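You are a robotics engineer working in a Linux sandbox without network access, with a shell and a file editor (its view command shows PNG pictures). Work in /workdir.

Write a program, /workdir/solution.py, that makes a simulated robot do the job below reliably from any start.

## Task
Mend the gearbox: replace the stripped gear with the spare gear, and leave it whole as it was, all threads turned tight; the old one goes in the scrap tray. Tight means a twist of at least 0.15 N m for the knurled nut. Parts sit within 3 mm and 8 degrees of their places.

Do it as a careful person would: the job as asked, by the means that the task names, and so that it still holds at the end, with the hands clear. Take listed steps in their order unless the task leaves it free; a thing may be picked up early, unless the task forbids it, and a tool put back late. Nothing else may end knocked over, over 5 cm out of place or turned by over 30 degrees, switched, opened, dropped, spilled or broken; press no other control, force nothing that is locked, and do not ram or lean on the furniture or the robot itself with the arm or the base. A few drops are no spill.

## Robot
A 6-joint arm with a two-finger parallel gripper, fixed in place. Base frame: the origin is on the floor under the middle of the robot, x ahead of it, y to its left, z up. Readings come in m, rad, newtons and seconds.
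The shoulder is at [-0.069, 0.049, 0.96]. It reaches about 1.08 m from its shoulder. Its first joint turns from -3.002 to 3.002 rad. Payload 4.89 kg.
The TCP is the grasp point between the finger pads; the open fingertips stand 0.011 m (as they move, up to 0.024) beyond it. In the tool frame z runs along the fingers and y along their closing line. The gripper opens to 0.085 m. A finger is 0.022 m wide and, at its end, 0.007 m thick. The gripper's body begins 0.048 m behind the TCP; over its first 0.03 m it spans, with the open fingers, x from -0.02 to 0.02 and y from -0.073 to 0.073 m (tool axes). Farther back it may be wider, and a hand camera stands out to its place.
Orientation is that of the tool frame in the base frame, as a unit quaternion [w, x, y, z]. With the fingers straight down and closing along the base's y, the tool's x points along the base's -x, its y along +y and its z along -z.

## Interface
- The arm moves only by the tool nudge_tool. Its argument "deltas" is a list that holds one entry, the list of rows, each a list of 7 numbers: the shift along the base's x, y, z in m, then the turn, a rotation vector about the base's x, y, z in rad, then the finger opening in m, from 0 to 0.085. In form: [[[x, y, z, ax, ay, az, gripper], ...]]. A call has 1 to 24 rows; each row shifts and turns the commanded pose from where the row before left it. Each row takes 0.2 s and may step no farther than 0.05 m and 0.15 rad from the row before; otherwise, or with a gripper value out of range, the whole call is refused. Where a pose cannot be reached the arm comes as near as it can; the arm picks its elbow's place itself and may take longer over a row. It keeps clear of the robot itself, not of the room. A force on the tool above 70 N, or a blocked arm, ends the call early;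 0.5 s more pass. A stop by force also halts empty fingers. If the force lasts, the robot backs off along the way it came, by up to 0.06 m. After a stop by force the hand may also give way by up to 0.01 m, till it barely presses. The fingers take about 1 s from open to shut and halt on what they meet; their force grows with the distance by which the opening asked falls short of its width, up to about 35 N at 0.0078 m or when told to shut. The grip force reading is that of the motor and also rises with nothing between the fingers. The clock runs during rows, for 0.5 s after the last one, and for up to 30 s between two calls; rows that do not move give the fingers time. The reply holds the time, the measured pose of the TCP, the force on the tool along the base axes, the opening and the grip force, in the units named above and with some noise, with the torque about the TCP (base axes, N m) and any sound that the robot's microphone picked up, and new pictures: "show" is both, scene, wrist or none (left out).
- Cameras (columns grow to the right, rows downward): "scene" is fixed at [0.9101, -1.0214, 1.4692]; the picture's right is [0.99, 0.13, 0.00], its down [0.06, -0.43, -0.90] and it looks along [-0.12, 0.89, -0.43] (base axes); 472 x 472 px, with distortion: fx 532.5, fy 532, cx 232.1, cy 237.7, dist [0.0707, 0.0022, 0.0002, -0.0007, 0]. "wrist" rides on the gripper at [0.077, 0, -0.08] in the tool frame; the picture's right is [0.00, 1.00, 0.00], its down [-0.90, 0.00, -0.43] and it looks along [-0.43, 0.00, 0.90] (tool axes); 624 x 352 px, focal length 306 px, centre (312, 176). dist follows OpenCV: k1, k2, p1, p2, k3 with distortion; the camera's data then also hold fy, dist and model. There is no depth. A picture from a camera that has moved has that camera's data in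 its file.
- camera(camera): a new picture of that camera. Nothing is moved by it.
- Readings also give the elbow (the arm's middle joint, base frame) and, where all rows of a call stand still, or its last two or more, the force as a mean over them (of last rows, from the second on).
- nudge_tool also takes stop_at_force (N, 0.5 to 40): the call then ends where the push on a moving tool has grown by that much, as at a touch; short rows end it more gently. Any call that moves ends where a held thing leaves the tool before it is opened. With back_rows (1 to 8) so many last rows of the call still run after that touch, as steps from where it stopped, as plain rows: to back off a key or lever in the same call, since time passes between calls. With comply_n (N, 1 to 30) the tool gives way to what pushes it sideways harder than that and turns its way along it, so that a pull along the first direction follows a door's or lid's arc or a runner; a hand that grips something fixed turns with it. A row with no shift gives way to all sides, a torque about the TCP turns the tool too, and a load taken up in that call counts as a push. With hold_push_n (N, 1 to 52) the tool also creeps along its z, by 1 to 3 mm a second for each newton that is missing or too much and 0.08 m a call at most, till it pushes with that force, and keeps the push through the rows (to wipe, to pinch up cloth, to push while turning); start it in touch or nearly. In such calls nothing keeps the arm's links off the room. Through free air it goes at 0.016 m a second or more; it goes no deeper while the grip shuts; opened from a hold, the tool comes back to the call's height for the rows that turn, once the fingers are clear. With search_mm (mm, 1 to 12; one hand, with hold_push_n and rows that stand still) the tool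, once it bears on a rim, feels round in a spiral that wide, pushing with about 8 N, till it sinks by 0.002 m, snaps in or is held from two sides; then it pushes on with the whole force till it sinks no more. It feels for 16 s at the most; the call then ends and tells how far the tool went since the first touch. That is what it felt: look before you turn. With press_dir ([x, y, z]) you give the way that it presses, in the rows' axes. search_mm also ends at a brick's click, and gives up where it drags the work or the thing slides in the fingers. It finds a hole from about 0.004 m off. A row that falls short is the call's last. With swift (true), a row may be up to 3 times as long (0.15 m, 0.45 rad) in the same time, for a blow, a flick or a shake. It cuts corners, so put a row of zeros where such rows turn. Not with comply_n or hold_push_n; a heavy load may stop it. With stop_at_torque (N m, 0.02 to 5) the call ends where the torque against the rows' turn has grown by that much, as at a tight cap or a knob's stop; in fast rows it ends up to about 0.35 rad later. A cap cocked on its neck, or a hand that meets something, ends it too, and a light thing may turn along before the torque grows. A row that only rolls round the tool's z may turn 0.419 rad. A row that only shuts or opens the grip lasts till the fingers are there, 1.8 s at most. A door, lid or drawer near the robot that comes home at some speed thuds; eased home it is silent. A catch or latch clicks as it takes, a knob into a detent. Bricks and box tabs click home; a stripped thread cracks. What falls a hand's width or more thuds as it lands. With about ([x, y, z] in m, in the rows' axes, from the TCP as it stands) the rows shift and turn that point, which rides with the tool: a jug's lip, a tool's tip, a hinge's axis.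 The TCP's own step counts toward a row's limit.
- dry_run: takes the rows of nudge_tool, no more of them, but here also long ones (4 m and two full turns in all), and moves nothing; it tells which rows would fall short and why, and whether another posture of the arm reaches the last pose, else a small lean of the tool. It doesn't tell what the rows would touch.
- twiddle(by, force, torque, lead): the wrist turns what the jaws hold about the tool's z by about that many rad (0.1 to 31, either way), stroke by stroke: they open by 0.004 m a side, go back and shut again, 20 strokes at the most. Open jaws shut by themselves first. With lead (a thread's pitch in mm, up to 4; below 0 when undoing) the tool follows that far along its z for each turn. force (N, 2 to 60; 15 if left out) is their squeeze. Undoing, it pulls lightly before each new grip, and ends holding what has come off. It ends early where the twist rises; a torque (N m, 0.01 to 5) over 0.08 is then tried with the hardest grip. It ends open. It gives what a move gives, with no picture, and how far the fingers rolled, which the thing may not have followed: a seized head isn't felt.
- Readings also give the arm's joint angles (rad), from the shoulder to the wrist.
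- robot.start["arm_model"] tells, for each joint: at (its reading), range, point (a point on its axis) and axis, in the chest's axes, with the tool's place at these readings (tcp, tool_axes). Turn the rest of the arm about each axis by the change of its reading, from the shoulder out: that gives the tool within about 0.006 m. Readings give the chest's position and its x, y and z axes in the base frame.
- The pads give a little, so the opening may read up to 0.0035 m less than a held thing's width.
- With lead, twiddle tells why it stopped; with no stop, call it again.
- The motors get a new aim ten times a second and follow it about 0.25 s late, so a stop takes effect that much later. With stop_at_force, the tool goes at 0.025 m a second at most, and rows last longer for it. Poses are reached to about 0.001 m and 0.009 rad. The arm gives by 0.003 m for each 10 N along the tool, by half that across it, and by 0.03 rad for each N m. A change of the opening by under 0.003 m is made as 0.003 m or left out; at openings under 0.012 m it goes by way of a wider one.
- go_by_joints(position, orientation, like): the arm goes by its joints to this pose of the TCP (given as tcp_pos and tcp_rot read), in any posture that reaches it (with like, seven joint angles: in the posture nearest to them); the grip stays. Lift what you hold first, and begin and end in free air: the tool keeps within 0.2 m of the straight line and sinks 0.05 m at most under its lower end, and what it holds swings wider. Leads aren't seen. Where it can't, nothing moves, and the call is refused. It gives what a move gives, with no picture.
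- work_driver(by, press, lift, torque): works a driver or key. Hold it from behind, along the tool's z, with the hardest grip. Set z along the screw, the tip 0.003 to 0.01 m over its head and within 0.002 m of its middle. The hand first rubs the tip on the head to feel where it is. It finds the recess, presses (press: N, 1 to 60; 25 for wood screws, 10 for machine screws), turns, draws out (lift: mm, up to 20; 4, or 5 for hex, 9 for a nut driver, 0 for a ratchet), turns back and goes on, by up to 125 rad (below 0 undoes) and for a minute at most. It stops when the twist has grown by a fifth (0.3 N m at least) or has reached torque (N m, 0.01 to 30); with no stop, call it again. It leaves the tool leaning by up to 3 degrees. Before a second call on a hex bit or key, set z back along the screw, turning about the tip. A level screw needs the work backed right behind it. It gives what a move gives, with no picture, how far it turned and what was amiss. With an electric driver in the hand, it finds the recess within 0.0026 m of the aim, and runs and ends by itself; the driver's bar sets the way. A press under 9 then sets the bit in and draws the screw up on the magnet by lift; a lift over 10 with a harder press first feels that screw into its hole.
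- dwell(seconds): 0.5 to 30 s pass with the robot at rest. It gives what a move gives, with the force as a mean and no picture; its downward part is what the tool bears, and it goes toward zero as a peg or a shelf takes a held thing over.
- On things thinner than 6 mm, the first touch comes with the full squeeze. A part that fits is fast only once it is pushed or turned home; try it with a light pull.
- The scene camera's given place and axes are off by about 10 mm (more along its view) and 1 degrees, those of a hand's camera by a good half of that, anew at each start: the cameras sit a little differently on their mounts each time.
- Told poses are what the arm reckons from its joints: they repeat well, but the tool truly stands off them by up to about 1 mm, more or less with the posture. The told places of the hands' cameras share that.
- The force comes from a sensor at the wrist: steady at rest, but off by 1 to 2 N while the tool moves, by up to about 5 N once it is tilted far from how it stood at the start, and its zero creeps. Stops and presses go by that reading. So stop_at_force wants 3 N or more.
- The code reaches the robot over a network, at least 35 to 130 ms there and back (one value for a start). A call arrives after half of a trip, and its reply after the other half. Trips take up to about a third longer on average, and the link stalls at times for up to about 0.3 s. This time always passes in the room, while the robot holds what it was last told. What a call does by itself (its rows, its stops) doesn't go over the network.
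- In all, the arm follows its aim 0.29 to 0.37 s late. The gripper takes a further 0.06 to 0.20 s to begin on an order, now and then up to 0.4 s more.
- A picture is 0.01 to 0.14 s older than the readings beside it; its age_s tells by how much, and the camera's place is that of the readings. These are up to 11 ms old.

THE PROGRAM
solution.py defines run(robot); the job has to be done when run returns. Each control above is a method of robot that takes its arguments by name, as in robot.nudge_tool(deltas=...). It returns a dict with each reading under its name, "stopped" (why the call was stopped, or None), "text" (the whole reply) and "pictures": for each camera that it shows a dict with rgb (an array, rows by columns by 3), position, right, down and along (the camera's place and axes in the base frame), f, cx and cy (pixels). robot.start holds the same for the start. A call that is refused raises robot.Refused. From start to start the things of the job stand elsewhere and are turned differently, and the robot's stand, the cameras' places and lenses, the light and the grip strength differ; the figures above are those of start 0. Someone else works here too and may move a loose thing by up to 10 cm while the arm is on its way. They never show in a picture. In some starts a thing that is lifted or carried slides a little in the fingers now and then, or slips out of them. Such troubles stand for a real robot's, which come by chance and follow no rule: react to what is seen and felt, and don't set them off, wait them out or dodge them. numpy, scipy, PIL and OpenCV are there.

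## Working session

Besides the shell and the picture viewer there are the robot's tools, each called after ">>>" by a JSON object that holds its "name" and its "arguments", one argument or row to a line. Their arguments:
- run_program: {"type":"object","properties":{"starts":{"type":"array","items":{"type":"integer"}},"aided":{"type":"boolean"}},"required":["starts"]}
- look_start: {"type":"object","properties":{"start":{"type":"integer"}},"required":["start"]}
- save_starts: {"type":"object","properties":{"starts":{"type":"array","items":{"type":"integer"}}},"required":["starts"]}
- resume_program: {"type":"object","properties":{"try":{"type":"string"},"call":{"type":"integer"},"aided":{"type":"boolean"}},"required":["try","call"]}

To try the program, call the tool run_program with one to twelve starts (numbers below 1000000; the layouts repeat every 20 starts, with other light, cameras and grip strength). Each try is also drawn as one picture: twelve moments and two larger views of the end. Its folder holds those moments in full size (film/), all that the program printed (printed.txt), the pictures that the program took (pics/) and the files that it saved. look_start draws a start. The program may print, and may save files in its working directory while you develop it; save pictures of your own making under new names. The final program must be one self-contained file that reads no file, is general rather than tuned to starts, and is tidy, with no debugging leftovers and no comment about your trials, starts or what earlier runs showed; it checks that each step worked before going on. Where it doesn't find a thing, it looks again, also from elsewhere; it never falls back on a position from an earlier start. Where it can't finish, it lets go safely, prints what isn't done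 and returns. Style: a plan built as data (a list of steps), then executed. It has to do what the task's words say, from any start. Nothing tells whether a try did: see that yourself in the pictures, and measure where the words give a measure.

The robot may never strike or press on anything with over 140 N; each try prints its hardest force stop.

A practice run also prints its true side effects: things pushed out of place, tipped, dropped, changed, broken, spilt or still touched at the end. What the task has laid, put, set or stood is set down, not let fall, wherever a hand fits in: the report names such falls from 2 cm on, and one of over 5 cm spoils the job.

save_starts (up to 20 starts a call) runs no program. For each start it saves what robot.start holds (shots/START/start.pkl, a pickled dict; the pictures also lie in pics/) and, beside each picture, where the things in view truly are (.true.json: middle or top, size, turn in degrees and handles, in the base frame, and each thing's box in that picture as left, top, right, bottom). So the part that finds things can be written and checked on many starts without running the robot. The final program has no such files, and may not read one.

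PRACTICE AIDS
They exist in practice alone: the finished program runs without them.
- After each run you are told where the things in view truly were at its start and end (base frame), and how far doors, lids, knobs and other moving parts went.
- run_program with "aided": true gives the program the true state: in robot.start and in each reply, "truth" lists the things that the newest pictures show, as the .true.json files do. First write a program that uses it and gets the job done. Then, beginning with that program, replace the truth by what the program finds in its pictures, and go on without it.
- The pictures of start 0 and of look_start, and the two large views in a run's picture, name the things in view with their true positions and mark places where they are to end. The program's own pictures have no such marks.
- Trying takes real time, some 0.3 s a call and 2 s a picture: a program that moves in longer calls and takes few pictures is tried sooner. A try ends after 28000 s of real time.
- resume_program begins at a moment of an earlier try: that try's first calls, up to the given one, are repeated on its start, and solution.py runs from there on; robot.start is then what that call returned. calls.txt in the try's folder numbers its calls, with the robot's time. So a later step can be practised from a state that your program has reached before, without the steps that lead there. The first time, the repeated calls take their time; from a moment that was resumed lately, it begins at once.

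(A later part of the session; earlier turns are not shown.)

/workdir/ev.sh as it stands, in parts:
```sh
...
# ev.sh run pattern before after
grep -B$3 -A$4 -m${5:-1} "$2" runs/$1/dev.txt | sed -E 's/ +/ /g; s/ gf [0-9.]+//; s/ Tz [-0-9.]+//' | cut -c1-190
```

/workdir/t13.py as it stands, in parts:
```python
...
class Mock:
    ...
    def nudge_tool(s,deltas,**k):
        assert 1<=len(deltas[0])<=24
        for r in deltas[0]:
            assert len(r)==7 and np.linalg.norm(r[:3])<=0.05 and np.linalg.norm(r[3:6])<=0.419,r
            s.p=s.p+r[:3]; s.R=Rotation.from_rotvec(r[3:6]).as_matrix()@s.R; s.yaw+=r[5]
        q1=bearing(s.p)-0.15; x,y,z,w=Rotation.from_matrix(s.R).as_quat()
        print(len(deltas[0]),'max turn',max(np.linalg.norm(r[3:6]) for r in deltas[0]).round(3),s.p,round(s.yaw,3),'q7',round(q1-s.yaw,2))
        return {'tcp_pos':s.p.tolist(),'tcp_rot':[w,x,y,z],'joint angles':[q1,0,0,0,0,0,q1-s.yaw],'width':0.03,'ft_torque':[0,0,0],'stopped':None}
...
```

>>> {"name": "run_program", "arguments": {
  "starts": [112,114,119,123],
  "aided": true
}}

```text
start 112: the program ran to its end; ended at 782 s after 465 calls; force stops 0; side effects: none; picture: runs/028_start112/film.png
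truly, at the start (base frame, m): gearbox middle [0.692, 0.409, 0.789], turned -62.0 degrees; metal gear middle [0.705, 0.385, 0.798], turned -62.0 degrees; spare gear middle [0.879, 0.284, 0.771], turned -29.0 degrees; gearbox bridge middle [0.692, 0.409, 0.815], turned -62.0 degrees; knurled nut middle [0.661, 0.467, 0.826], turned -62.0 degrees; knurled nut middle [0.723, 0.351, 0.826], turned -62.0 degrees; stripped gear middle [0.692, 0.409, 0.799], turned -62.0 degrees; scrap top [0.595, 0.624, 0.754], turned -59.0 degrees
truly, at the end (base frame, m): gearbox middle [0.693, 0.407, 0.789], turned -62.0 degrees; black gear middle [0.68, 0.431, 0.798], turned -62.0 degrees; metal gear middle [0.58, 0.422, 0.76], turned -16.0 degrees; spare gear middle [0.692, 0.407, 0.799], turned 175.0 degrees; gearbox bridge middle [0.693, 0.407, 0.815], turned -62.0 degrees; knurled nut middle [0.662, 0.466, 0.826], turned -41.0 degrees; knurled nut middle [0.724, 0.349, 0.826], turned 145.0 degrees; stripped gear middle [0.598, 0.625, 0.765], turned -134.0 degrees; scrap top [0.595, 0.624, 0.754], turned -59.0 degrees; lamp circuit board middle [0.81, 0.569, 0.761], turned -54.0 degrees; spares block middle [0.879, 0.284, 0.761], turned -29.0 degrees; scrap tray middle [0.595, 0.624, 0.762], turned -59.0 degrees; pliers middle [0.913, 0.442, 0.758], turned -28.0 degrees; solder reel middle [0.735, 0.629, 0.761], turned -45.0 degrees
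truly, parts that move: brass wool slides from 0 (shut) to 12 (open) mm: -0 at the start, -0 to -0 on the way, -0 at the end; rover switch turns from -10 (shut) to 10 (open) degrees: -10 at the start, -10 to -10 on the way, -10 at the end
Trying to put the spare gear on the axle: it slipped out of the fingers.
The gearbox is mended.
times [53, 164, 273, 301, 333, 503, 540, 654, 776, 782]

start 114: the program ran to its end; ended at 408 s after 357 calls; force stops 0; side effects: none; picture: runs/028_start114/film.png
truly, at the start (base frame, m): gearbox middle [0.731, 0.471, 0.789], turned -44.0 degrees; black gear middle [0.712, 0.489, 0.798], turned -44.0 degrees; metal gear middle [0.751, 0.452, 0.798], turned -44.0 degrees; spare gear middle [0.96, 0.376, 0.771], turned -45.0 degrees; gearbox bridge middle [0.731, 0.471, 0.815], turned -44.0 degrees; knurled nut middle [0.684, 0.516, 0.826], turned -44.0 degrees; knurled nut middle [0.779, 0.425, 0.826], turned -44.0 degrees; stripped gear middle [0.731, 0.471, 0.799], turned -44.0 degrees; scrap top [0.678, 0.697, 0.754], turned -69.0 degrees
truly, at the end (base frame, m): gearbox middle [0.731, 0.47, 0.789], turned -44.0 degrees; black gear middle [0.711, 0.489, 0.798], turned -44.0 degrees; metal gear middle [0.75, 0.452, 0.798], turned -44.0 degrees; spare gear middle [1.018, 0.439, 0.761], turned -111.0 degrees; gearbox bridge middle [0.761, 0.581, 0.754], turned -29.0 degrees; knurled nut middle [0.653, 0.572, 0.757], turned -63.0 degrees; knurled nut middle [0.824, 0.393, 0.757], turned -72.0 degrees; stripped gear middle [0.675, 0.693, 0.765], turned 45.0 degrees; scrap top [0.678, 0.697, 0.754], turned -69.0 degrees
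truly, parts that move: brass wool slides from 0 (shut) to 12 (open) mm: -0 at the start, -0 to -0 on the way, -0 at the end
Trying to put the spare gear on the axle: it slipped out of the fingers.
Trying to put the spare gear on the axle: the spare gear is out of reach.
Trying to put the spare gear on the axle: the spare gear is out of reach.
Trying to put the spare gear on the axle: the spare gear is out of reach.
Trying to put the spare gear on the axle: the spare gear is out of reach.
Trying to put the spare gear on the axle: the spare gear is out of reach.
Trying to put the spare gear on the axle: the spare gear is out of reach.
Trying to put the spare gear on the axle: the spare gear is out of reach.
Not done: put the spare gear on the axle; put the bridge back; screw the first nut tight; screw the second nut tight; take the hand away.
times [46, 153, 259, 290, 328, 402, 408]

start 119: the program ran to its end; ended at 652 s after 406 calls; force stops 0; side effects: none; picture: runs/028_start119/film.png
truly, at the start (base frame, m): gearbox middle [0.652, 0.52, 0.789], turned 4.0 degrees; black gear middle [0.625, 0.518, 0.798], turned 4.0 degrees; metal gear middle [0.679, 0.522, 0.798], turned 4.0 degrees; spare gear middle [0.802, 0.401, 0.771], turned -57.0 degrees; gearbox bridge middle [0.652, 0.52, 0.815], turned 4.0 degrees; knurled nut middle [0.586, 0.515, 0.826], turned 4.0 degrees; knurled nut middle [0.718, 0.524, 0.826], turned 4.0 degrees; stripped gear middle [0.652, 0.52, 0.799], turned 4.0 degrees; scrap top [0.496, 0.768, 0.754], turned -40.0 degrees; scrap tray middle [0.496, 0.768, 0.762], turned -40.0 degrees
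truly, at the end (base frame, m): gearbox middle [0.652, 0.521, 0.789], turned 3.0 degrees; black gear middle [0.625, 0.52, 0.798], turned 3.0 degrees; metal gear middle [0.679, 0.523, 0.798], turned 3.0 degrees; spare gear middle [0.652, 0.522, 0.799], turned -24.0 degrees; gearbox bridge middle [0.652, 0.522, 0.815], turned 3.0 degrees; knurled nut middle [0.586, 0.518, 0.826], turned 22.0 degrees; knurled nut middle [0.718, 0.525, 0.826], turned -101.0 degrees; stripped gear middle [0.498, 0.769, 0.765], turned 47.0 degrees; scrap top [0.496, 0.768, 0.754], turned -40.0 degrees; spares block middle [0.802, 0.401, 0.761], turned -57.0 degrees; pliers middle [0.842, 0.584, 0.758], turned -28.0 degrees; lamp circuit board middle [0.739, 0.711, 0.761], turned -54.0 degrees
truly, parts that move: brass wool slides from 0 (shut) to 12 (open) mm: -0 at the start, -0 to -0 on the way, -0 at the end; rover switch turns from -10 (shut) to 10 (open) degrees: -10 at the start, -10 to -10 on the way, -10 at the end
The gearbox is mended.
times [45, 153, 259, 292, 322, 367, 405, 523, 646, 652]

start 123: the program ran to its end; ended at 658 s after 408 calls; force stops 0; side effects: none; picture: runs/028_start123/film.png
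truly, at the start (base frame, m): gearbox middle [0.634, 0.55, 0.789], turned -60.0 degrees; metal gear middle [0.647, 0.526, 0.798], turned -60.0 degrees; spare gear middle [0.852, 0.389, 0.771], turned -58.0 degrees; gearbox bridge middle [0.634, 0.55, 0.815], turned -60.0 degrees; scrap top [0.483, 0.669, 0.754], turned -26.0 degrees
truly, at the end (base frame, m): gearbox middle [0.635, 0.55, 0.789], turned -61.0 degrees; black gear middle [0.622, 0.573, 0.798], turned -61.0 degrees; metal gear middle [0.649, 0.526, 0.798], turned -61.0 degrees; spare gear middle [0.636, 0.55, 0.799], turned 96.0 degrees; gearbox bridge middle [0.636, 0.55, 0.815], turned -61.0 degrees; knurled nut middle [0.603, 0.607, 0.826], turned 117.0 degrees; knurled nut middle [0.668, 0.492, 0.826], turned 141.0 degrees; stripped gear middle [0.483, 0.666, 0.765], turned -126.0 degrees; scrap top [0.483, 0.669, 0.754], turned -26.0 degrees; scrap tray middle [0.483, 0.669, 0.762], turned -26.0 degrees; solder reel middle [0.7, 0.735, 0.761], turned -45.0 degrees; lamp circuit board middle [0.774, 0.675, 0.761], turned -54.0 degrees
truly, parts that move: brass wool slides from 0 (shut) to 12 (open) mm: -0 at the start, -0 to -0 on the way, -0 at the end
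The gearbox is mended.
times [47, 154, 262, 289, 318, 362, 396, 520, 652, 658]
```

```bash
cd /workdir && grep -E "DISCOVER|SETBACK|STEP|jointfit|TRUE (metal|black|spare gear)|LOOK" runs/028_start112/dev.txt | awk '/STEP put the spare/{p=1} /STEP screw the first/{p=0} p' | sed -E 's/ +/ /g' | cut -c1-170
```

```text
[333.4] STEP put the spare gear on the axle
[339.2] LOOK 23 look_from<sight_thing<pick_up<take 
[344.9] LOOK 24 pick_up<take<fit_part 
[350.4] LOOK 25 lift<pick_up<take<fit_part grip [-3.7, -0.0, -38.0] -> [-3.6, -0.0, -38.0] yaw 0.464 tilt 0.119
[350.4] TRUE spare gear (0.879, 0.285, 0.771) -29.0 0 in hand [-2.9, 0.2, -26.2]
[357.6] SETBACK it slipped out of the fingers
[363.8] LOOK 26 look_from<look_round<hunt<take 
[363.8] TRUE spare gear (0.799, 0.218, 0.761) 56.0 0 
[368.0] LOOK 27 look_from<look_round<hunt<take 
[373.9] LOOK 28 look_from<look_round<hunt<take 
[373.9] DISCOVER spare gear at [727.5, 353.0, 749.1] 1.11@4 1.07@5 1.05@162 -> [704.0, 383.0, 800.5] 17.1s
[426.2] LOOK 29 look_from<look_round<hunt<take 
[426.2] TRUE metal gear (0.58, 0.422, 0.76) -16.0 0 
[430.3] LOOK 30 look_from<look_round<hunt<take 
[436.3] LOOK 31 look_from<look_round<hunt<take 
[436.3] DISCOVER spare gear at [579.3, 421.1, 749.1] 1.43@2 1.43@1 1.43@4 -> [580.0, 420.7, 758.8] 15.6s
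[456.8] LOOK 32 look_from<sight_thing<pick_up<take 
[459.9] LOOK 33 look_from<search<sight_thing<pick_up 
[463.7] LOOK 34 look_from<sight_thing<pick_up<take 
[469.2] LOOK 35 pick_up<take<fit_part 
[474.9] LOOK 36 lift<pick_up<take<fit_part grip [-0.2, 0.0, -37.4] -> [-0.1, -0.3, -37.4] yaw -0.373 tilt 0.000
[474.9] TRUE spare gear (0.799, 0.218, 0.761) 57.0 0 in hand [-0.8, 0.1, -25.6]
[482.3] LOOK 37 look_from<sight_gearbox<slide_on<fit_part grip [-0.1, -0.3, -37.4] -> [-1.4, -0.6, -37.4] yaw -0.373 tilt 0.000
[482.3] TRUE spare gear (0.658, 0.389, 0.861) 175.0 0 in hand [-0.6, -0.3, -25.4]
[484.7] LOOK 38 look_from<slide_on<fit_part grip [-1.4, -0.6, -37.4] -> [-1.6, -0.5, -37.4] yaw -0.373 tilt 0.000
[484.7] TRUE spare gear (0.692, 0.408, 0.861) 175.0 0 in hand [-1.0, -1.0, -25.5]
[484.7] jointfit [692.3, 407.6, 749.1] 0.6
[503.0] LOOK 39 look_from<sight_gearbox<seated<fit_part 
[503.0] TRUE spare gear (0.692, 0.408, 0.799) 175.0 0 
[503.0] STEP put the bridge back
[505.8] LOOK 40 look_from<sight_thing<pick_up<take 
[511.8] LOOK 41 pick_up<take<fit_part 
[517.6] LOOK 42 lift<pick_up<take<fit_part grip [-0.4, 0.0, -24.6] -> [0.1, -0.5, -24.6] yaw 3.139 tilt 0.008
[523.5] LOOK 43 look_from<sight_gearbox<slide_on<fit_part grip [0.1, -0.5, -24.6] -> [-0.2, -0.8, -24.6] yaw 3.141 tilt 0.008
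[525.9] LOOK 44 look_from<slide_on<fit_part grip [-0.2, -0.8, -24.6] -> [-0.2, -0.5, -24.6] yaw -3.140 tilt 0.008
[525.9] jointfit [692.2, 407.6, 749.1] 0.68
[540.5] LOOK 45 look_from<sight_gearbox<seated<fit_part 
```

```bash
cd /workdir && awk '/STEP put the spare/{p=1} p' runs/028_start114/dev.txt | sed -E 's/ +/ /g; s/ gf [0-9.]+//; s/ Tz [-0-9.]+//' | cut -c1-170 | grep -v "TRUE [^s]" | head -70; grep jointfit runs/028*/dev.txt runs/023*/dev.txt | awk '{print $1,$NF}' | sed 's/runs.//; s/.dev.txt:\[[0-9.]*\]//' | awk '{a[$1]=a[$1]" "$2} END{for(k in a) print k,a[k]}' | sort
```

```text
[328.0] STEP put the spare gear on the axle
[331.2] travel<travel<look_from<sight_thing [930.3, 420.2, 874.6] q7 -0.068 w 0.06 F [0.4, 0.7, -0.6] 
[332.1] picture<look<look_from<sight_thing [930.2, 420.3, 874.6] q7 -0.07 w 0.06 F [0.5, 0.8, -1.0] 
[332.1] LOOK 23 look_from<sight_thing<pick_up<take 
[332.1] TRUE steel parts dish (1.11, 0.601, 0.772) -45.0 0 
[332.1] locate white 3 reach 0.020 0.34(0.83) 0.00(0.29) 0.01(0.28) 0.35(0.83) 0.01(0.34) 0.01(0.28) -> ([959.4, 375.6, 758.3], -0.0, 'off', [9.0, 0.5, 9.2], 'tilt', 0.0)
[333.7] travel<travel<pick_up<take [957.5, 376.0, 872.0] q7 0.152 w 0.06 F [-0.1, -0.2, -0.9] 
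[336.0] feel<pick_up<take<fit_part [956.5, 375.4, 833.3] q7 0.152 w 0.06 F [0.4, 0.1, -0.8] 
[337.0] picture<look<pick_up<take [956.4, 375.4, 833.4] q7 0.152 w 0.06 F [0.4, 0.5, -0.5] 
[337.0] LOOK 24 pick_up<take<fit_part 
[337.0] locate white 3 reach 0.012 0.33(0.82) -> ([959.4, 375.6, 759.0], -0.0, 'off', [0.0, 0.0, 0.7], 'tilt', 0.0) 0.0s
[337.0] triangulate [958.5, 375.7, 760.0] 0.82
[338.7] feel<reach_round<pick_up<take [956.4, 375.7, 829.4] q7 0.152 w 0.03 F [0.0, -0.1, -0.4] 
[340.6] feel<reach_round<pick_up<take [955.8, 374.8, 799.9] q7 0.152 w 0.03 F [0.2, -0.9, -0.3] 
[341.5] settle<reach_round<pick_up<take [956.1, 375.9, 799.9] q7 0.152 w 0.03 F [0.6, -0.3, -0.4] 
[343.0] open<shut<lift<pick_up [956.1, 375.9, 799.9] q7 0.152 w 0.016 F [0.3, -0.4, -0.8] 
[343.9] picture<look<lift<pick_up [956.1, 375.9, 799.9] q7 0.152 w 0.016 F [0.8, -0.3, -0.4] 
[343.9] locate whatever 3 reach 0.006 0.18(0.60) -> ([958.1, 375.5, 760.0], 0.0, 'off', [-0.3, -0.4, 0.0], 'tilt', 0.0) 0.0s
[343.9] LOOK 25 lift<pick_up<take<fit_part grip [-8.8, -0.0, -39.0] -> [-9.2, -0.3, -38.9] yaw -0.110 tilt 0.281
[346.6] feel<lift<pick_up<take [956.2, 375.5, 825.2] q7 0.152 w 0.016 F [1.1, 0.2, -2.4] 
[348.5] travel<travel<look_from<sight_gearbox [934.9, 388.4, 889.2] q7 0.269 w 0.0 F [0.9, -0.1, -0.2] stopped in row 6: the held thing left the tool; the commanded pose 
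[348.5] SETBACK it slipped out of the fingers
[349.8] open<let_go<recover [935.0, 388.3, 888.9] q7 0.269 w 0.014 F [1.1, -0.8, -0.7] 
[351.2] travel<travel<let_go<recover [935.1, 388.5, 915.3] q7 0.269 w 0.014 F [0.4, -0.1, -0.8] 
[353.6] travel<travel<look_from<look_round [868.2, 369.4, 949.4] q7 0.204 w 0.07 F [-0.3, 0.1, -0.5] 
[354.6] picture<look<look_from<look_round [868.2, 369.4, 949.3] q7 0.204 w 0.07 F [-0.2, 0.1, -0.5] 
[354.6] LOOK 26 look_from<look_round<hunt<take 
[354.6] TRUE spare gear (1.018, 0.439, 0.761) -111.0 0 
[358.6] travel<travel<look_from<look_round [857.6, 386.0, 949.5] q7 1.428 w 0.07 F [-0.3, -0.1, -0.2] 
[359.4] picture<look<look_from<look_round [857.7, 385.9, 948.7] q7 1.426 w 0.07 F [-0.4, -0.3, -0.2] 
[359.4] LOOK 27 look_from<look_round<hunt<take 
[364.9] travel<travel<look_from<look_round [882.6, 341.2, 948.8] q7 -1.026 w 0.07 F [0.1, 0.5, -0.4] 
[365.8] picture<look<look_from<look_round [882.5, 341.4, 948.6] q7 -1.023 w 0.07 F [0.1, 0.7, -0.4] 
[365.8] LOOK 28 look_from<look_round<hunt<take 
[365.8] DISCOVER spare gear at [936.4, 388.0, 749.0] 1.40@1 1.40@2 1.39@0 -> [1016.4, 438.8, 761.5] 17.9s
[365.8] SETBACK the spare gear is out of reach
[386.4] open<let_go<recover [882.5, 341.4, 948.7] q7 -1.023 w 0.084 F [0.1, 0.6, -0.1] 
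[387.4] travel<travel<let_go<recover [882.5, 341.4, 948.7] q7 -1.023 w 0.084 F [0.2, 0.4, -0.2] 
[387.4] SETBACK the spare gear is out of reach
[389.2] open<let_go<recover [882.5, 341.4, 948.7] q7 -1.023 w 0.084 F [0.2, 0.4, -0.3] 
[390.2] travel<travel<let_go<recover [882.5, 341.4, 948.7] q7 -1.023 w 0.084 F [0.1, 0.4, -0.4] 
[390.2] SETBACK the spare gear is out of reach
[391.9] open<let_go<recover [882.5, 341.4, 948.7] q7 -1.023 w 0.084 F [0.1, 0.4, -0.2] 
[392.9] travel<travel<let_go<recover [882.5, 341.4, 948.7] q7 -1.023 w 0.084 F [0.0, 0.6, -0.5] 
[392.9] SETBACK the spare gear is out of reach
[394.7] open<let_go<recover [882.5, 341.4, 948.7] q7 -1.023 w 0.084 F [0.1, 0.3, -0.4] 
[395.7] travel<travel<let_go<recover [882.5, 341.4, 948.7] q7 -1.023 w 0.084 F [-0.1, 0.4, -0.3] 
[395.7] SETBACK the spare gear is out of reach
[397.5] open<let_go<recover [882.5, 341.4, 948.7] q7 -1.023 w 0.084 F [0.3, 0.2, -0.4] 
[398.5] travel<travel<let_go<recover [882.5, 341.4, 948.7] q7 -1.023 w 0.084 F [0.2, 0.6, -0.3] 
[398.5] SETBACK the spare gear is out of reach
[400.6] open<let_go<recover [882.5, 341.4, 948.7] q7 -1.023 w 0.084 F [0.3, 0.4, -0.3] 
[401.6] travel<travel<let_go<recover [882.5, 341.4, 948.7] q7 -1.023 w 0.084 F [-0.3, 0.6, -0.3] 
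[401.6] SETBACK the spare gear is out of reach
[401.6] STEP take the hand away
[403.3] open<let_go<recover<withdraw [882.5, 341.4, 948.7] q7 -1.023 w 0.084 F [0.3, 0.4, -0.3] 
[404.3] travel<travel<let_go<recover [882.5, 341.4, 948.7] q7 -1.023 w 0.084 F [0.1, 0.4, -0.5] 
[406.7] travel<travel<look_from<withdraw [640.2, 410.4, 1108.8] q7 -0.148 w 0.084 F [0.4, 0.2, -1.4] 
[407.6] picture<look<look_from<withdraw [640.5, 410.3, 1109.1] q7 -0.15 w 0.084 F [0.0, 0.1, -1.4] 
[407.6] LOOK 29 look_from<withdraw 
023_start100  0.71 0.79 0.81 0.9
023_start101  0.62 0.71 0.79 0.78
023_start102  0.61 0.76 0.83 0.79
023_start103  0.56 0.73 0.84 0.87
023_start104  0.6 0.69 0.74 0.76
023_start105  0.65 0.77 0.85 0.87
023_start106  0.61 0.78 0.84 0.89
023_start107  0.63 0.69 0.78 0.79
023_start108  0.57 0.66 0.77 0.8
023_start109  0.62 0.72 0.82 0.8
023_start110  0.63 0.73 0.85 0.86
023_start111  0.62 0.71 0.81 0.87
028_start112  0.6 0.68 0.83 0.85
028_start119  0.58 0.61 0.77 0.74
028_start123  0.62 0.8 0.83 0.86
```

```bash
cd /workdir && cp -r src old/src_028; ls runs/027_start119/pics | grep png | tr '\n' ' '; echo; ls runs/027_start114/pics | grep png | tr '\n' ' '; echo; cat runs/027_start119/pics/$(ls runs/027_start119/pics | grep json | sed -n 30p); echo; cat show.py; awk '{printf "%s:%s:%s ", $1,$2,substr($4,1,3)}' runs/027_start114/calls.txt | cut -c2200-5200
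```

```text
000_scene.png 000_wrist.png 003_wrist.png 007_wrist.png 010_wrist.png 014_wrist.png 018_wrist.png 022_wrist.png 026_wrist.png 029_wrist.png 033_wrist.png 034_wrist.png 038_wrist.png 049_wrist.png 096_wrist.png 108_wrist.png 112_wrist.png 154_wrist.png 167_wrist.png 170_wrist.png 174_wrist.png 187_wrist.png 190_wrist.png 199_wrist.png 208_wrist.png 213_wrist.png 218_wrist.png 222_wrist.png 228_wrist.png 231_wrist.png 466_wrist.png 471_wrist.png 477_wrist.png 482_wrist.png 485_wrist.png 499_wrist.png 503_wrist.png 508_wrist.png 513_wrist.png 518_wrist.png 521_wrist.png 536_wrist.png 540_wrist.png 545_wrist.png 549_wrist.png 554_wrist.png 558_wrist.png 613_wrist.png 617_wrist.png 623_wrist.png 627_wrist.png 634_wrist.png 637_wrist.png 684_wrist.png 691_wrist.png 
000_scene.png 000_wrist.png 003_wrist.png 007_wrist.png 010_wrist.png 014_wrist.png 018_wrist.png 022_wrist.png 026_wrist.png 030_wrist.png 033_wrist.png 035_wrist.png 038_wrist.png 049_wrist.png 098_wrist.png 110_wrist.png 114_wrist.png 157_wrist.png 169_wrist.png 173_wrist.png 178_wrist.png 190_wrist.png 193_wrist.png 203_wrist.png 225_wrist.png 229_wrist.png 234_wrist.png 239_wrist.png 244_wrist.png 247_wrist.png 261_wrist.png 266_wrist.png 271_wrist.png 277_wrist.png 280_wrist.png 293_wrist.png 298_wrist.png 315_wrist.png 320_wrist.png 325_wrist.png 337_wrist.png 340_wrist.png 343_wrist.png 348_wrist.png 353_wrist.png 357_wrist.png 362_wrist.png 365_wrist.png 379_wrist.png 383_wrist.png 388_wrist.png 393_wrist.png 398_wrist.png 401_wrist.png 411_wrist.png 415_wrist.png 421_wrist.png 425_wrist.png 430_wrist.png 433_wrist.png 479_wrist.png 484_wrist.png 489_wrist.png 493_wrist.png 498_wrist.png 501_wrist.png 554_wrist.png 560_wrist.png 
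{"position": [0.5658, 0.5172, 0.962], "right": [-0.0599, 0.9982, 0.0007], "down": [0.8628, 0.0515, 0.5028], "along": [0.5019, 0.0308, -0.8643], "f": 305.9, "cx": 312.0, "cy": 176.0, "age_s": 0.092}
import sys,pickle,cv2,numpy as np
L=pickle.load(open(sys.argv[1],'rb')); idx=[int(x) for x in sys.argv[2].split(',')] if sys.argv[2]!='all' else range(len(L)); s=float(sys.argv[3]); cols=int(sys.argv[4]) if len(sys.argv)>4 else 2
ims=[]
for i in idx:
    im=cv2.resize(L[i]['pic']['rgb'][:,:,::-1],(int(624*s),int(352*s)),interpolation=cv2.INTER_CUBIC); cv2.putText(im,f"{i} {L[i]['tag']}",(5,20),0,0.7,(0,255,255),2); ims.append(im)
while len(ims)%cols: ims.append(ims[0]*0)
cv2.imwrite('tmp/s.png',np.vstack([np.hstack(ims[k:k+cols]) for k in range(0,len(ims),cols)]))
d 171:305.9:dry 172:305.9:dry 173:306.0:dry 174:306.1:dry 175:306.1:dry 176:306.2:dry 177:307.5:nud 178:310.6:nud 179:316.3:nud 180:321.1:nud 181:322.4:nud 182:322.4:dry 183:322.5:dry 184:322.6:dry 185:322.6:dry 186:322.7:dry 187:322.8:dry 188:322.8:dry 189:322.9:dry 190:324.6:nud 191:325.5:nud 192:325.8:dry 193:325.9:dry 194:328.6:nud 195:329.5:nud 196:329.8:dry 197:329.9:dry 198:331.0:nud 199:333.3:nud 200:334.2:nud 201:335.9:nud 202:338.0:nud 203:339.5:nud 204:340.4:nud 205:343.1:nud 206:343.2:dry 207:343.3:dry 208:347.0:nud 209:347.9:nud 210:348.2:dry 211:349.3:nud 212:350.2:nud 213:351.0:dry 214:352.9:nud 215:357.2:nud 216:360.7:nud 217:362.1:nud 218:362.1:dry 219:362.2:dry 220:363.9:nud 221:364.0:dry 222:364.1:dry 223:364.1:dry 224:365.6:nud 225:366.6:nud 226:366.9:dry 227:366.9:dry 228:368.0:nud 229:370.9:nud 230:371.8:nud 231:373.1:nud 232:375.3:nud 233:376.8:nud 234:377.7:nud 235:379.0:nud 236:379.1:dry 237:379.2:dry 238:379.2:dry 239:383.1:nud 240:384.0:nud 241:384.3:dry 242:385.4:nud 243:386.3:nud 244:387.2:dry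 245:389.3:nud 246:393.6:nud 247:396.8:nud 248:398.1:nud 249:398.2:dry 250:398.2:dry 251:399.9:nud 252:400.1:dry 253:400.1:dry 254:402.7:nud 255:403.6:nud 256:403.9:dry 257:403.9:dry 258:405.1:nud 259:408.0:nud 260:408.9:nud 261:410.1:nud 262:412.2:nud 263:413.1:nud 264:414.0:nud 265:414.9:nud 266:415.9:nud 267:416.8:nud 268:417.8:nud 269:418.9:nud 270:419.0:dry 271:419.0:dry 272:420.7:nud 273:420.9:dry 274:421.0:dry 275:422.3:nud 276:423.2:nud 277:423.5:dry 278:423.5:dry 279:424.7:nud 280:427.6:nud 281:428.5:nud 282:430.1:nud 283:432.2:nud 284:433.2:nud 285:434.9:nud 286:435.8:nud 287:437.1:nud 288:437.1:dry 289:437.2:dry 290:439.6:nud 291:440.7:nud 292:440.8:dry 293:440.9:dry 294:442.2:nud 295:442.3:dry 296:443.4:nud 297:444.3:nud 298:444.9:dry 299:447.5:nud 300:448.4:nud 301:449.1:dry 302:453.4:nud 303:454.3:nud 304:484.4:dry 305:484.4:dry 306:486.5:nud 307:487.4:nud 308:487.8:dry 309:487.8:dry 310:489.0:nud 311:491.9:nud 312:492.8:nud 313:494.0:nud 314:496.1:nud 315:497.4:nud 316:498.3:nud 317:499.6:nud 318:499.7:dry 319:499.7:dry 320:503.4:nud 321:504.4:nud 322:504.7:dry 323:505.8:nud 324:506.7:nud 325:508.8:nud 326:509.9:nud 327:510.8:nud 328:511.7:nud 329:517.2:nud 330:518.9:nud 331:520.2:nud 332:520.2:dry 333:520.3:dry 334:521.8:nud 335:521.9:dry 336:522.8:nud 337:523.7:nud 338:524.0:dry 339:524.1:dry 340:525.2:nud 341:526.1:nud 342:526.6:dry 343:526.6:dry 344:527.8:nud 345:531.1:nud 346:532.0:nud 347:533.8:nud 348:535.7:nud 349:537.2:nud 350:538.1:nud 351:539.5:nud 352:539.5:dry 353:539.6:dry 354:542.3:nud 355:543.2:nud 356:543.5:dry 357:544.6:nud 358:545.5:nud 359:547.0:nud 360:548.1:nud 361:552.6:nud 362:553.9:nud 363:554.0:dry 364:554.1:dry 365:555.4:nud 366:555.5:dry 367:556.4:nud 368:557.3:nud 369:557.7:dry 370:557.7:dry 371:562.9:nud 372:563.8:nud 373:564.0:dry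 374:564.1:dry 375:565.2:nud 376:568.5:nud 377:569.4:nud 378:570.7:nud 379:572.6:nud 380:573.9:nud 381:574.8:nud 382:576.2:nud 383:576.3:dry 384:576.4:dry 385
```

```bash
cd /workdir && cat > mont.py <<'E'
import sys,cv2,numpy as np
d=sys.argv[1]; idx=sys.argv[2].split(','); s=float(sys.argv[3]); cols=int(sys.argv[4])
ims=[]
for i in idx:
    im=cv2.resize(cv2.imread(f'runs/{d}/pics/{int(i):03d}_wrist.png'),None,fx=s,fy=s,interpolation=cv2.INTER_CUBIC); cv2.putText(im,i,(5,20),0,0.7,(0,255,255),2); ims.append(im)
while len(ims)%cols: ims.append(ims[0]*0)
cv2.imwrite('tmp/s.png',np.vstack([np.hstack(ims[k:k+cols]) for k in range(0,len(ims),cols)]))
E
python mont.py 027_start114 244,247,266,271,277,280,293,298,315,320,325,337 1 3; cp tmp/s.png tmp/s1.png; python mont.py 027_start119 218,222,228,231,466,471,477,482,485 1 3
```

```text
(no output)
```

View /workdir/tmp/s1.png

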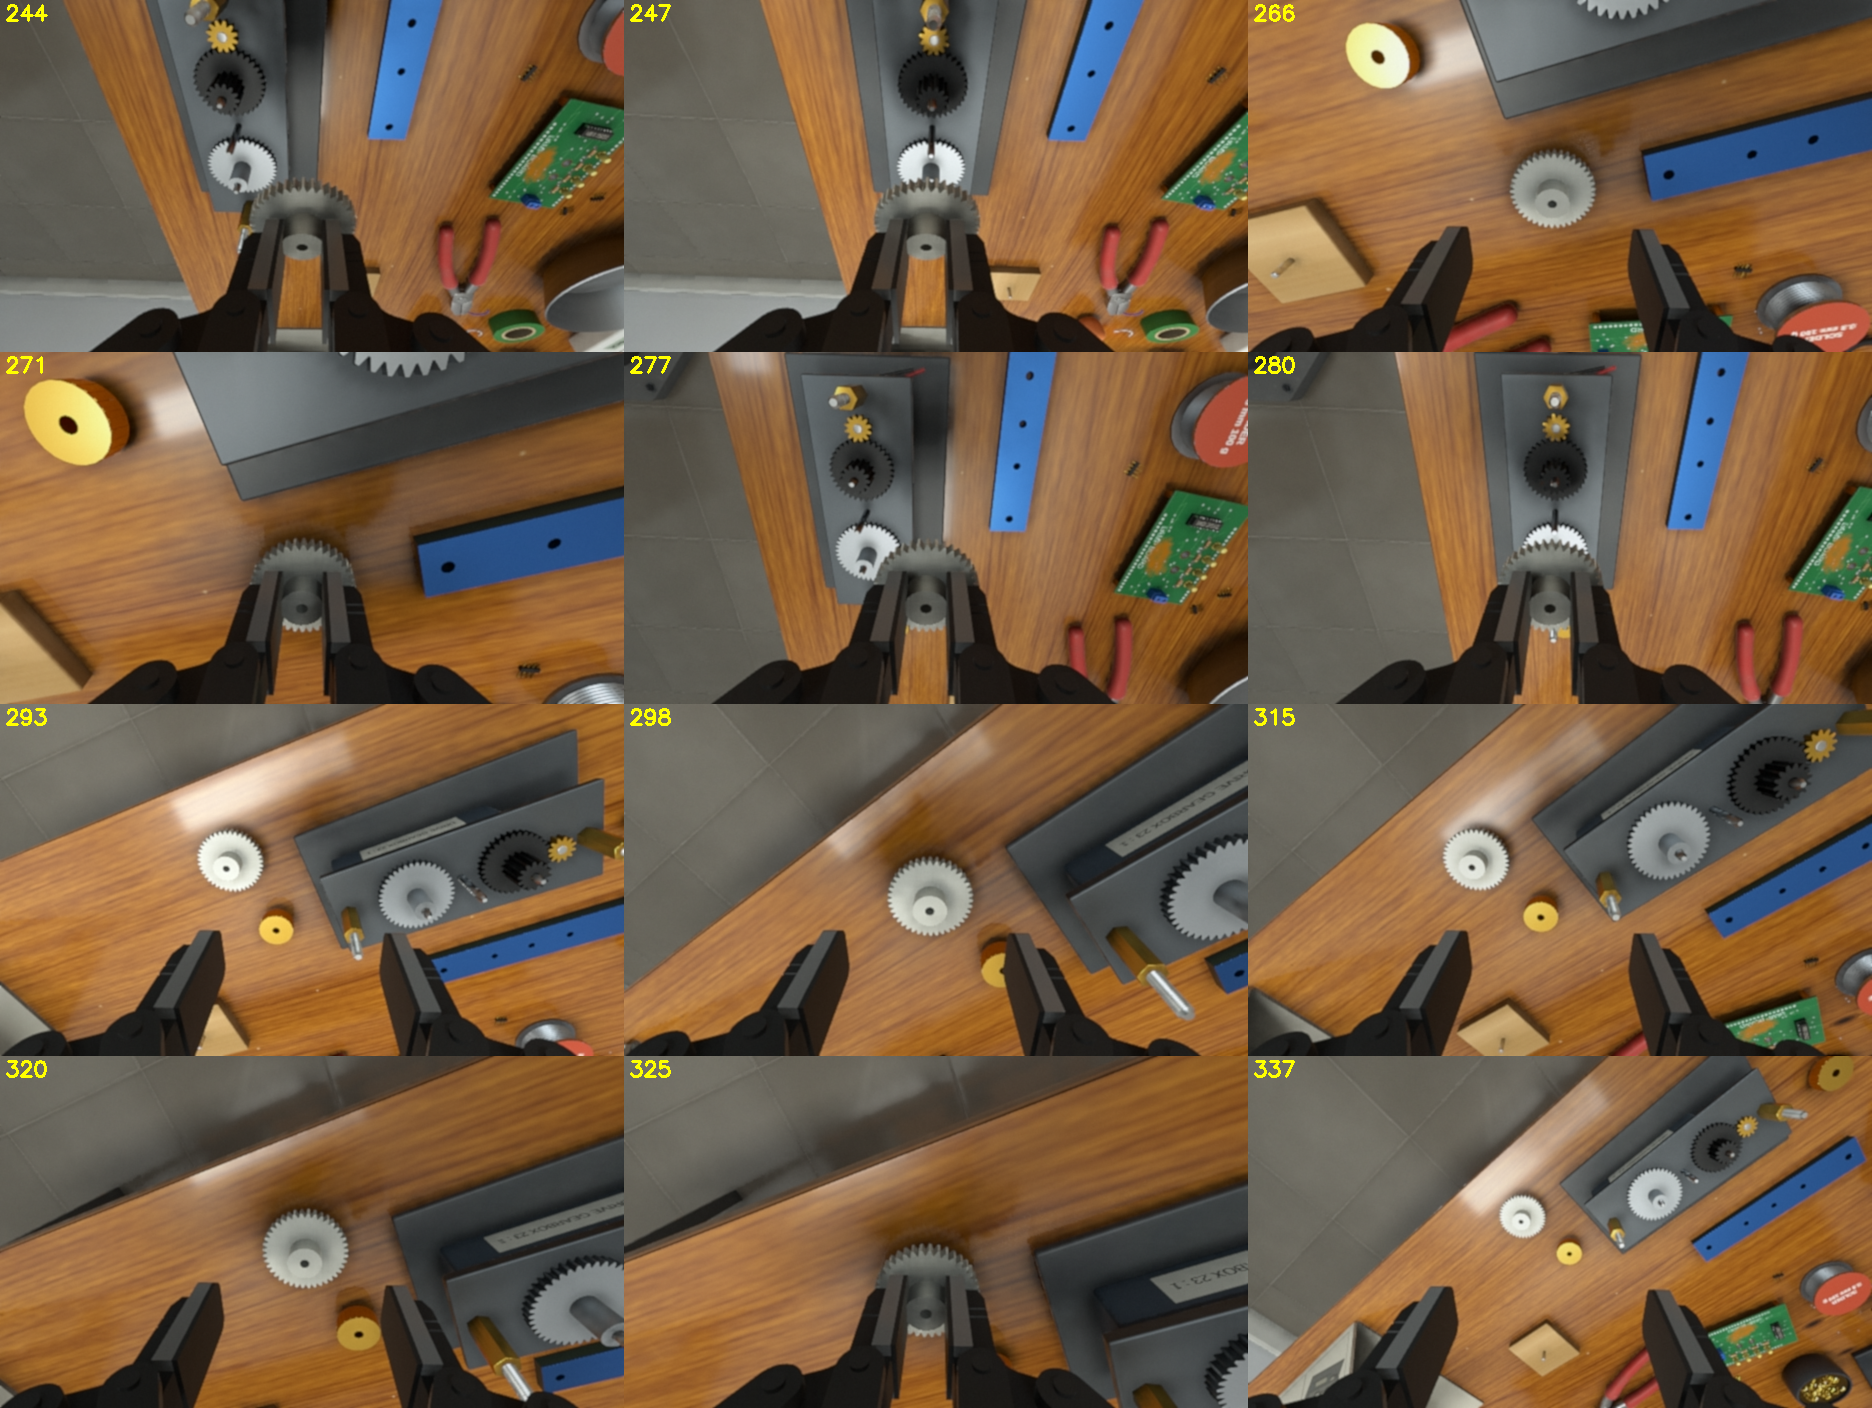

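View /workdir/tmp/s.png

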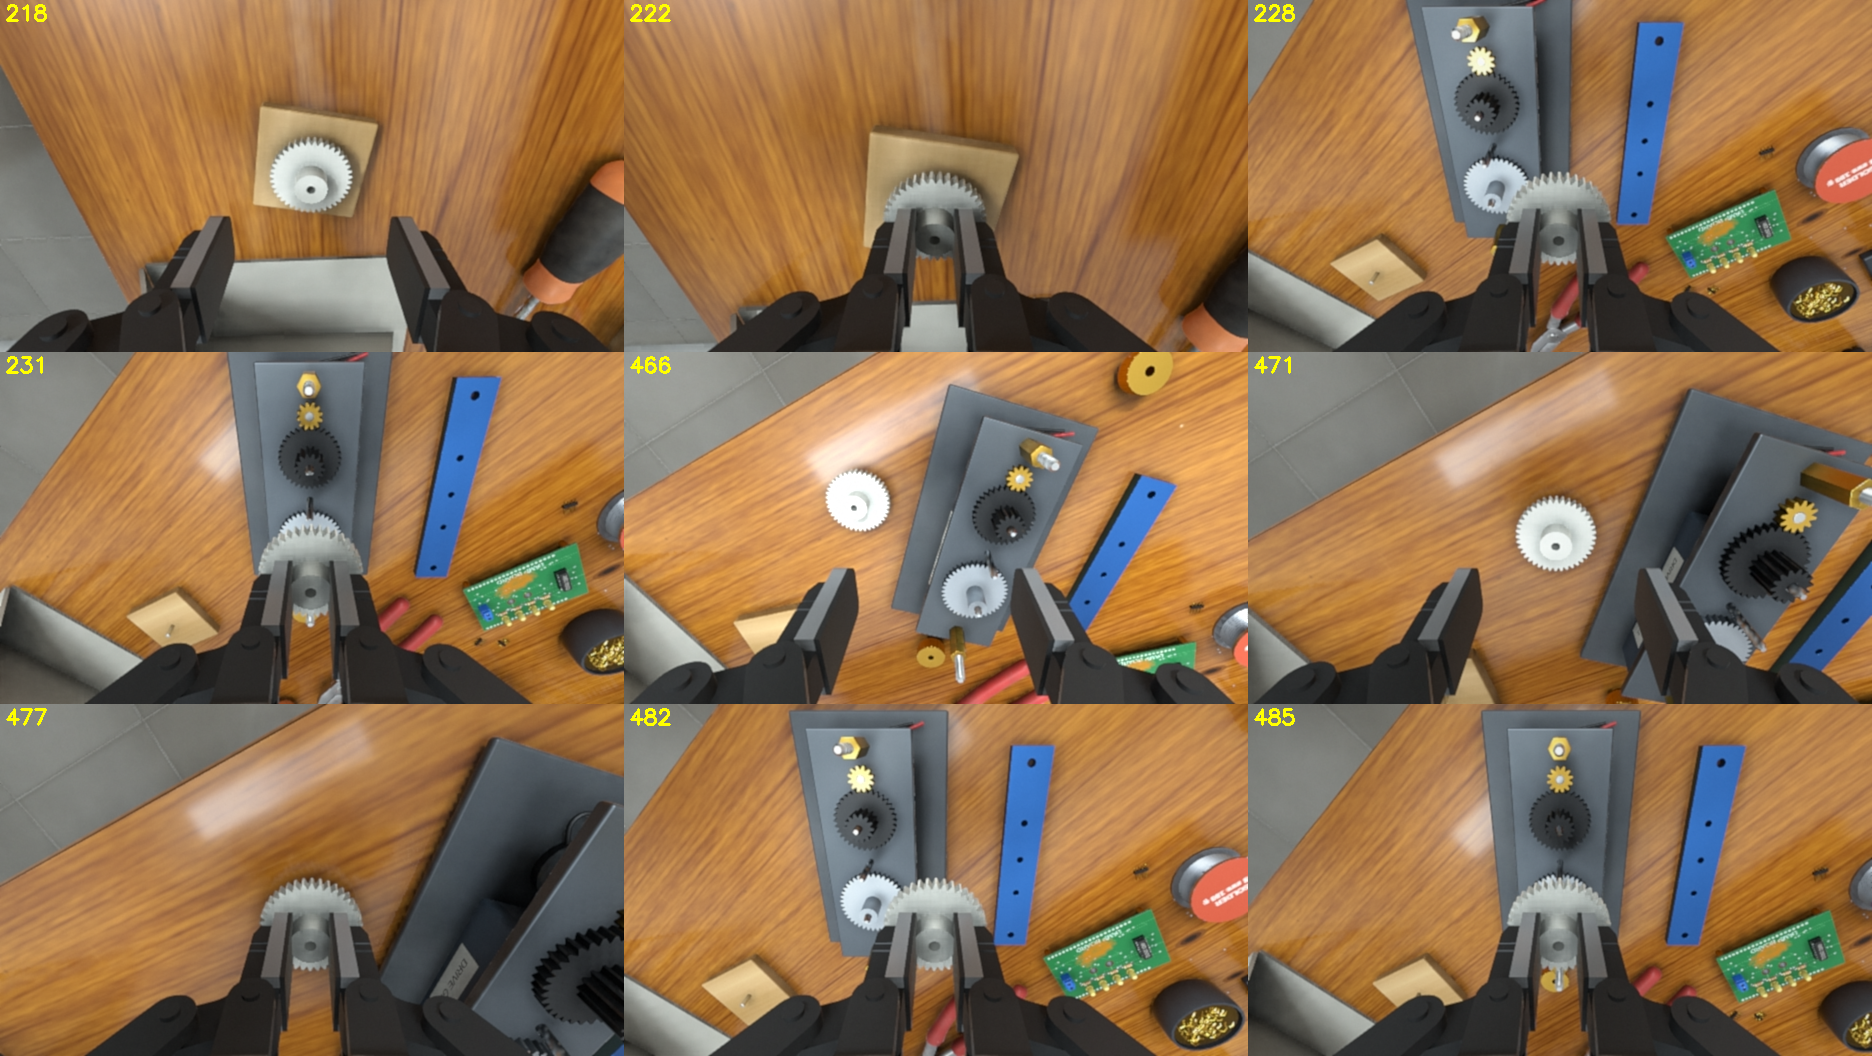

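```bash
cd /workdir && for r in 119 123; do echo $r; awk '{printf "%s:%s:%s ", $1,$2,substr($4,1,1)}' runs/027_start$r/calls.txt | cut -c2000-3100; echo; done
cat > solution.py <<'E'
def run(robot):
    print(robot.start['text'][:900])
    r=robot.nudge_tool(deltas=[[[0,0,0,0,0,0,round(min(robot.start['width'],0.085),4) if robot.start['grip_force']<5 else 0.0]]],show='both')
    print(r['tcp_pos'],r['tcp_rot'],r['force'],r['ft_torque'])
    for o in r['truth']:
        if 'gear' in o['name'] or 'nut' in o['name']: print(o['name'],o.get('centre'),o.get('yaw'),o.get('tilt'))
E
```

```text
119
5.6:n 183:327.9:n 184:328.9:n 185:330.1:n 186:332.1:n 187:333.4:n 188:334.4:n 189:337.1:n 190:337.2:d 191:337.3:d 192:341.0:n 193:342.0:n 194:342.3:d 195:343.4:n 196:344.4:n 197:346.5:n 198:347.7:n 199:348.6:n 200:349.6:n 201:350.6:n 202:351.6:n 203:355.9:n 204:356.9:n 205:357.9:n 206:359.5:n 207:360.4:n 208:361.3:n 209:362.9:n 210:363.8:n 211:364.7:n 212:366.4:n 213:367.9:n 214:368.8:n 215:370.2:n 216:371.1:n 217:372.1:n 218:373.7:n 219:374.6:n 220:375.6:n 221:377.3:n 222:378.2:n 223:379.2:n 224:380.8:n 225:381.7:n 226:382.7:n 227:384.8:n 228:385.9:n 229:386.9:n 230:387.8:n 231:388.8:n 232:389.7:n 233:394.5:n 234:395.4:n 235:396.4:n 236:398.0:n 237:398.9:n 238:399.9:n 239:401.4:n 240:402.4:n 241:403.3:n 242:404.9:n 243:405.9:n 244:406.8:n 245:408.4:n 246:409.4:n 247:410.3:n 248:412.2:n 249:413.2:n 250:414.1:n 251:415.7:n 252:416.6:n 253:417.6:n 254:419.1:n 255:420.0:n 256:421.0:n 257:423.3:n 258:424.4:n 259:425.4:n 260:426.3:n 261:427.3:n 262:428.2:n 263:430.4:n 264:431.3:n 265:432.3:n 266:433.8:n 267:434.7:n 268:435.6:n 269:437.8:n 270:438.7:n 271:439.6:n 272:442.6:n 273:443.6:n 274

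123
3.8:d 183:323.9:d 184:326.2:n 185:328.7:n 186:329.7:n 187:331.4:n 188:333.3:n 189:334.9:n 190:335.9:n 191:338.6:n 192:338.7:d 193:338.8:d 194:344.3:n 195:345.2:n 196:345.6:d 197:346.7:n 198:347.6:n 199:349.8:n 200:350.9:n 201:354.9:n 202:355.9:n 203:356.8:n 204:358.8:n 205:359.7:n 206:360.6:n 207:362.2:n 208:363.1:n 209:364.1:n 210:365.5:n 211:366.4:n 212:367.4:n 213:369.0:n 214:369.9:n 215:370.9:n 216:372.4:n 217:373.4:n 218:374.3:n 219:375.8:n 220:376.8:n 221:377.9:n 222:379.4:n 223:380.3:n 224:381.3:n 225:383.2:n 226:384.4:n 227:385.3:n 228:386.2:n 229:387.1:n 230:389.4:n 231:390.3:n 232:391.3:n 233:393.6:n 234:394.6:n 235:395.5:n 236:396.9:n 237:397.8:n 238:398.8:n 239:401.2:n 240:402.1:n 241:403.0:n 242:404.4:n 243:405.3:n 244:406.4:n 245:407.7:n 246:408.6:n 247:409.6:n 248:410.8:n 249:411.8:n 250:412.7:n 251:414.1:n 252:415.0:n 253:416.1:n 254:418.2:n 255:419.3:n 256:420.3:n 257:422.3:n 258:423.2:n 259:424.2:n 260:425.9:n 261:426.8:n 262:427.8:n 263:431.3:n 264:432.2:n 265:433.2:n 266:434.7:n 267:435.7:n 268:436.6:n 269:438.0:n 270:438.9:n 271:439.9:n 272:441.2:n 273:442.1:n 274
```

>>> {"name": "resume_program", "arguments": {
  "try": "027_start114",
  "call": 265,
  "aided": true
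}}

```text
start 114: the program ran to its end; ended at 416 s after 1 calls; force stops 0; side effects: gb new is still touched; picture: runs/029_start114/film.png
truly, at the start (base frame, m): gearbox middle [0.731, 0.471, 0.789], turned -44.0 degrees; black gear middle [0.712, 0.489, 0.798], turned -44.0 degrees; metal gear middle [0.751, 0.452, 0.798], turned -44.0 degrees; spare gear middle [0.96, 0.376, 0.771], turned -45.0 degrees; gearbox bridge middle [0.731, 0.471, 0.815], turned -44.0 degrees; knurled nut middle [0.684, 0.516, 0.826], turned -44.0 degrees; knurled nut middle [0.779, 0.425, 0.826], turned -44.0 degrees; stripped gear middle [0.731, 0.471, 0.799], turned -44.0 degrees; scrap top [0.678, 0.697, 0.754], turned -69.0 degrees
truly, at the end (base frame, m): gearbox middle [0.731, 0.47, 0.789], turned -44.0 degrees; black gear middle [0.711, 0.488, 0.798], turned -44.0 degrees; metal gear middle [0.75, 0.451, 0.798], turned -44.0 degrees; spare gear middle [0.791, 0.346, 0.761], turned -138.0 degrees; gearbox bridge middle [0.761, 0.572, 0.754], turned -43.0 degrees; knurled nut middle [0.654, 0.572, 0.757], turned -62.0 degrees; knurled nut middle [0.824, 0.392, 0.757], turned -70.0 degrees; stripped gear middle [0.673, 0.695, 0.765], turned 45.0 degrees; scrap top [0.678, 0.697, 0.754], turned -69.0 degrees; spares block middle [0.96, 0.376, 0.761], turned -45.0 degrees; pliers middle [1.019, 0.477, 0.758], turned -28.0 degrees; lamp circuit board middle [0.916, 0.605, 0.761], turned -54.0 degrees; solder reel middle [0.841, 0.665, 0.761], turned -45.0 degrees; cross screwdriver middle [1.163, 0.329, 0.765], turned -56.0 degrees; scrap tray middle [0.678, 0.697, 0.762], turned -69.0 degrees; brass wool middle [0.969, 0.7, 0.772], slid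 to -0.0 (shut 0.0, open 0.012)
truly, parts that move: brass wool slides from 0 (shut) to 12 (open) mm: -0 at the start, -0 to -0 on the way, -0 at the end
time_s: 414.9
tcp_pos: [0.7897, 0.3457, 0.7851]
tcp_rot: [0.001, -0.074, 0.997, -0.001]
force: [-1.2, 1.6, 9.5]
ft_torque: [0.14, 0.01, 0.02]
width: 0.03
grip_force: 0.9
joint angles: [0.276, 0.956, 0.0, 1.087, 2.046, 1.573, 0.127]
elbow: [0.3921, 0.1009, 1.2049]
joints allow a turn about the tool's z of: [2.793, -3.142]
chest position: [-0.0001, -0.0002, 0.9598]
chest axes: [[1.0, 0.0, 0.0003], [0.0, 1.0, 0.0001], [-0.0003, -0.0001, 1.0]]
[0.7897, 0.3457, 0.7851] [0.001, -0.074, 0.997, -0.001] [-1.6, 1.8, 9.3] [0.11, -0.07, 0.03]
gearbox [0.731, 0.47, 0.789] -44.0 0
black gear [0.711, 0.488, 0.798] -44.0 0
metal gear [0.75, 0.451, 0.798] -44.0 0
spare gear [0.791, 0.346, 0.761] -138.0 0
gearbox bridge [0.761, 0.572, 0.754] -43.0 0
knurled nut [0.654, 0.572, 0.757] -62.0 0
knurled nut [0.824, 0.392, 0.757] -70.0 0
stripped gear [0.673, 0.695, 0.765] 45.0 0
```

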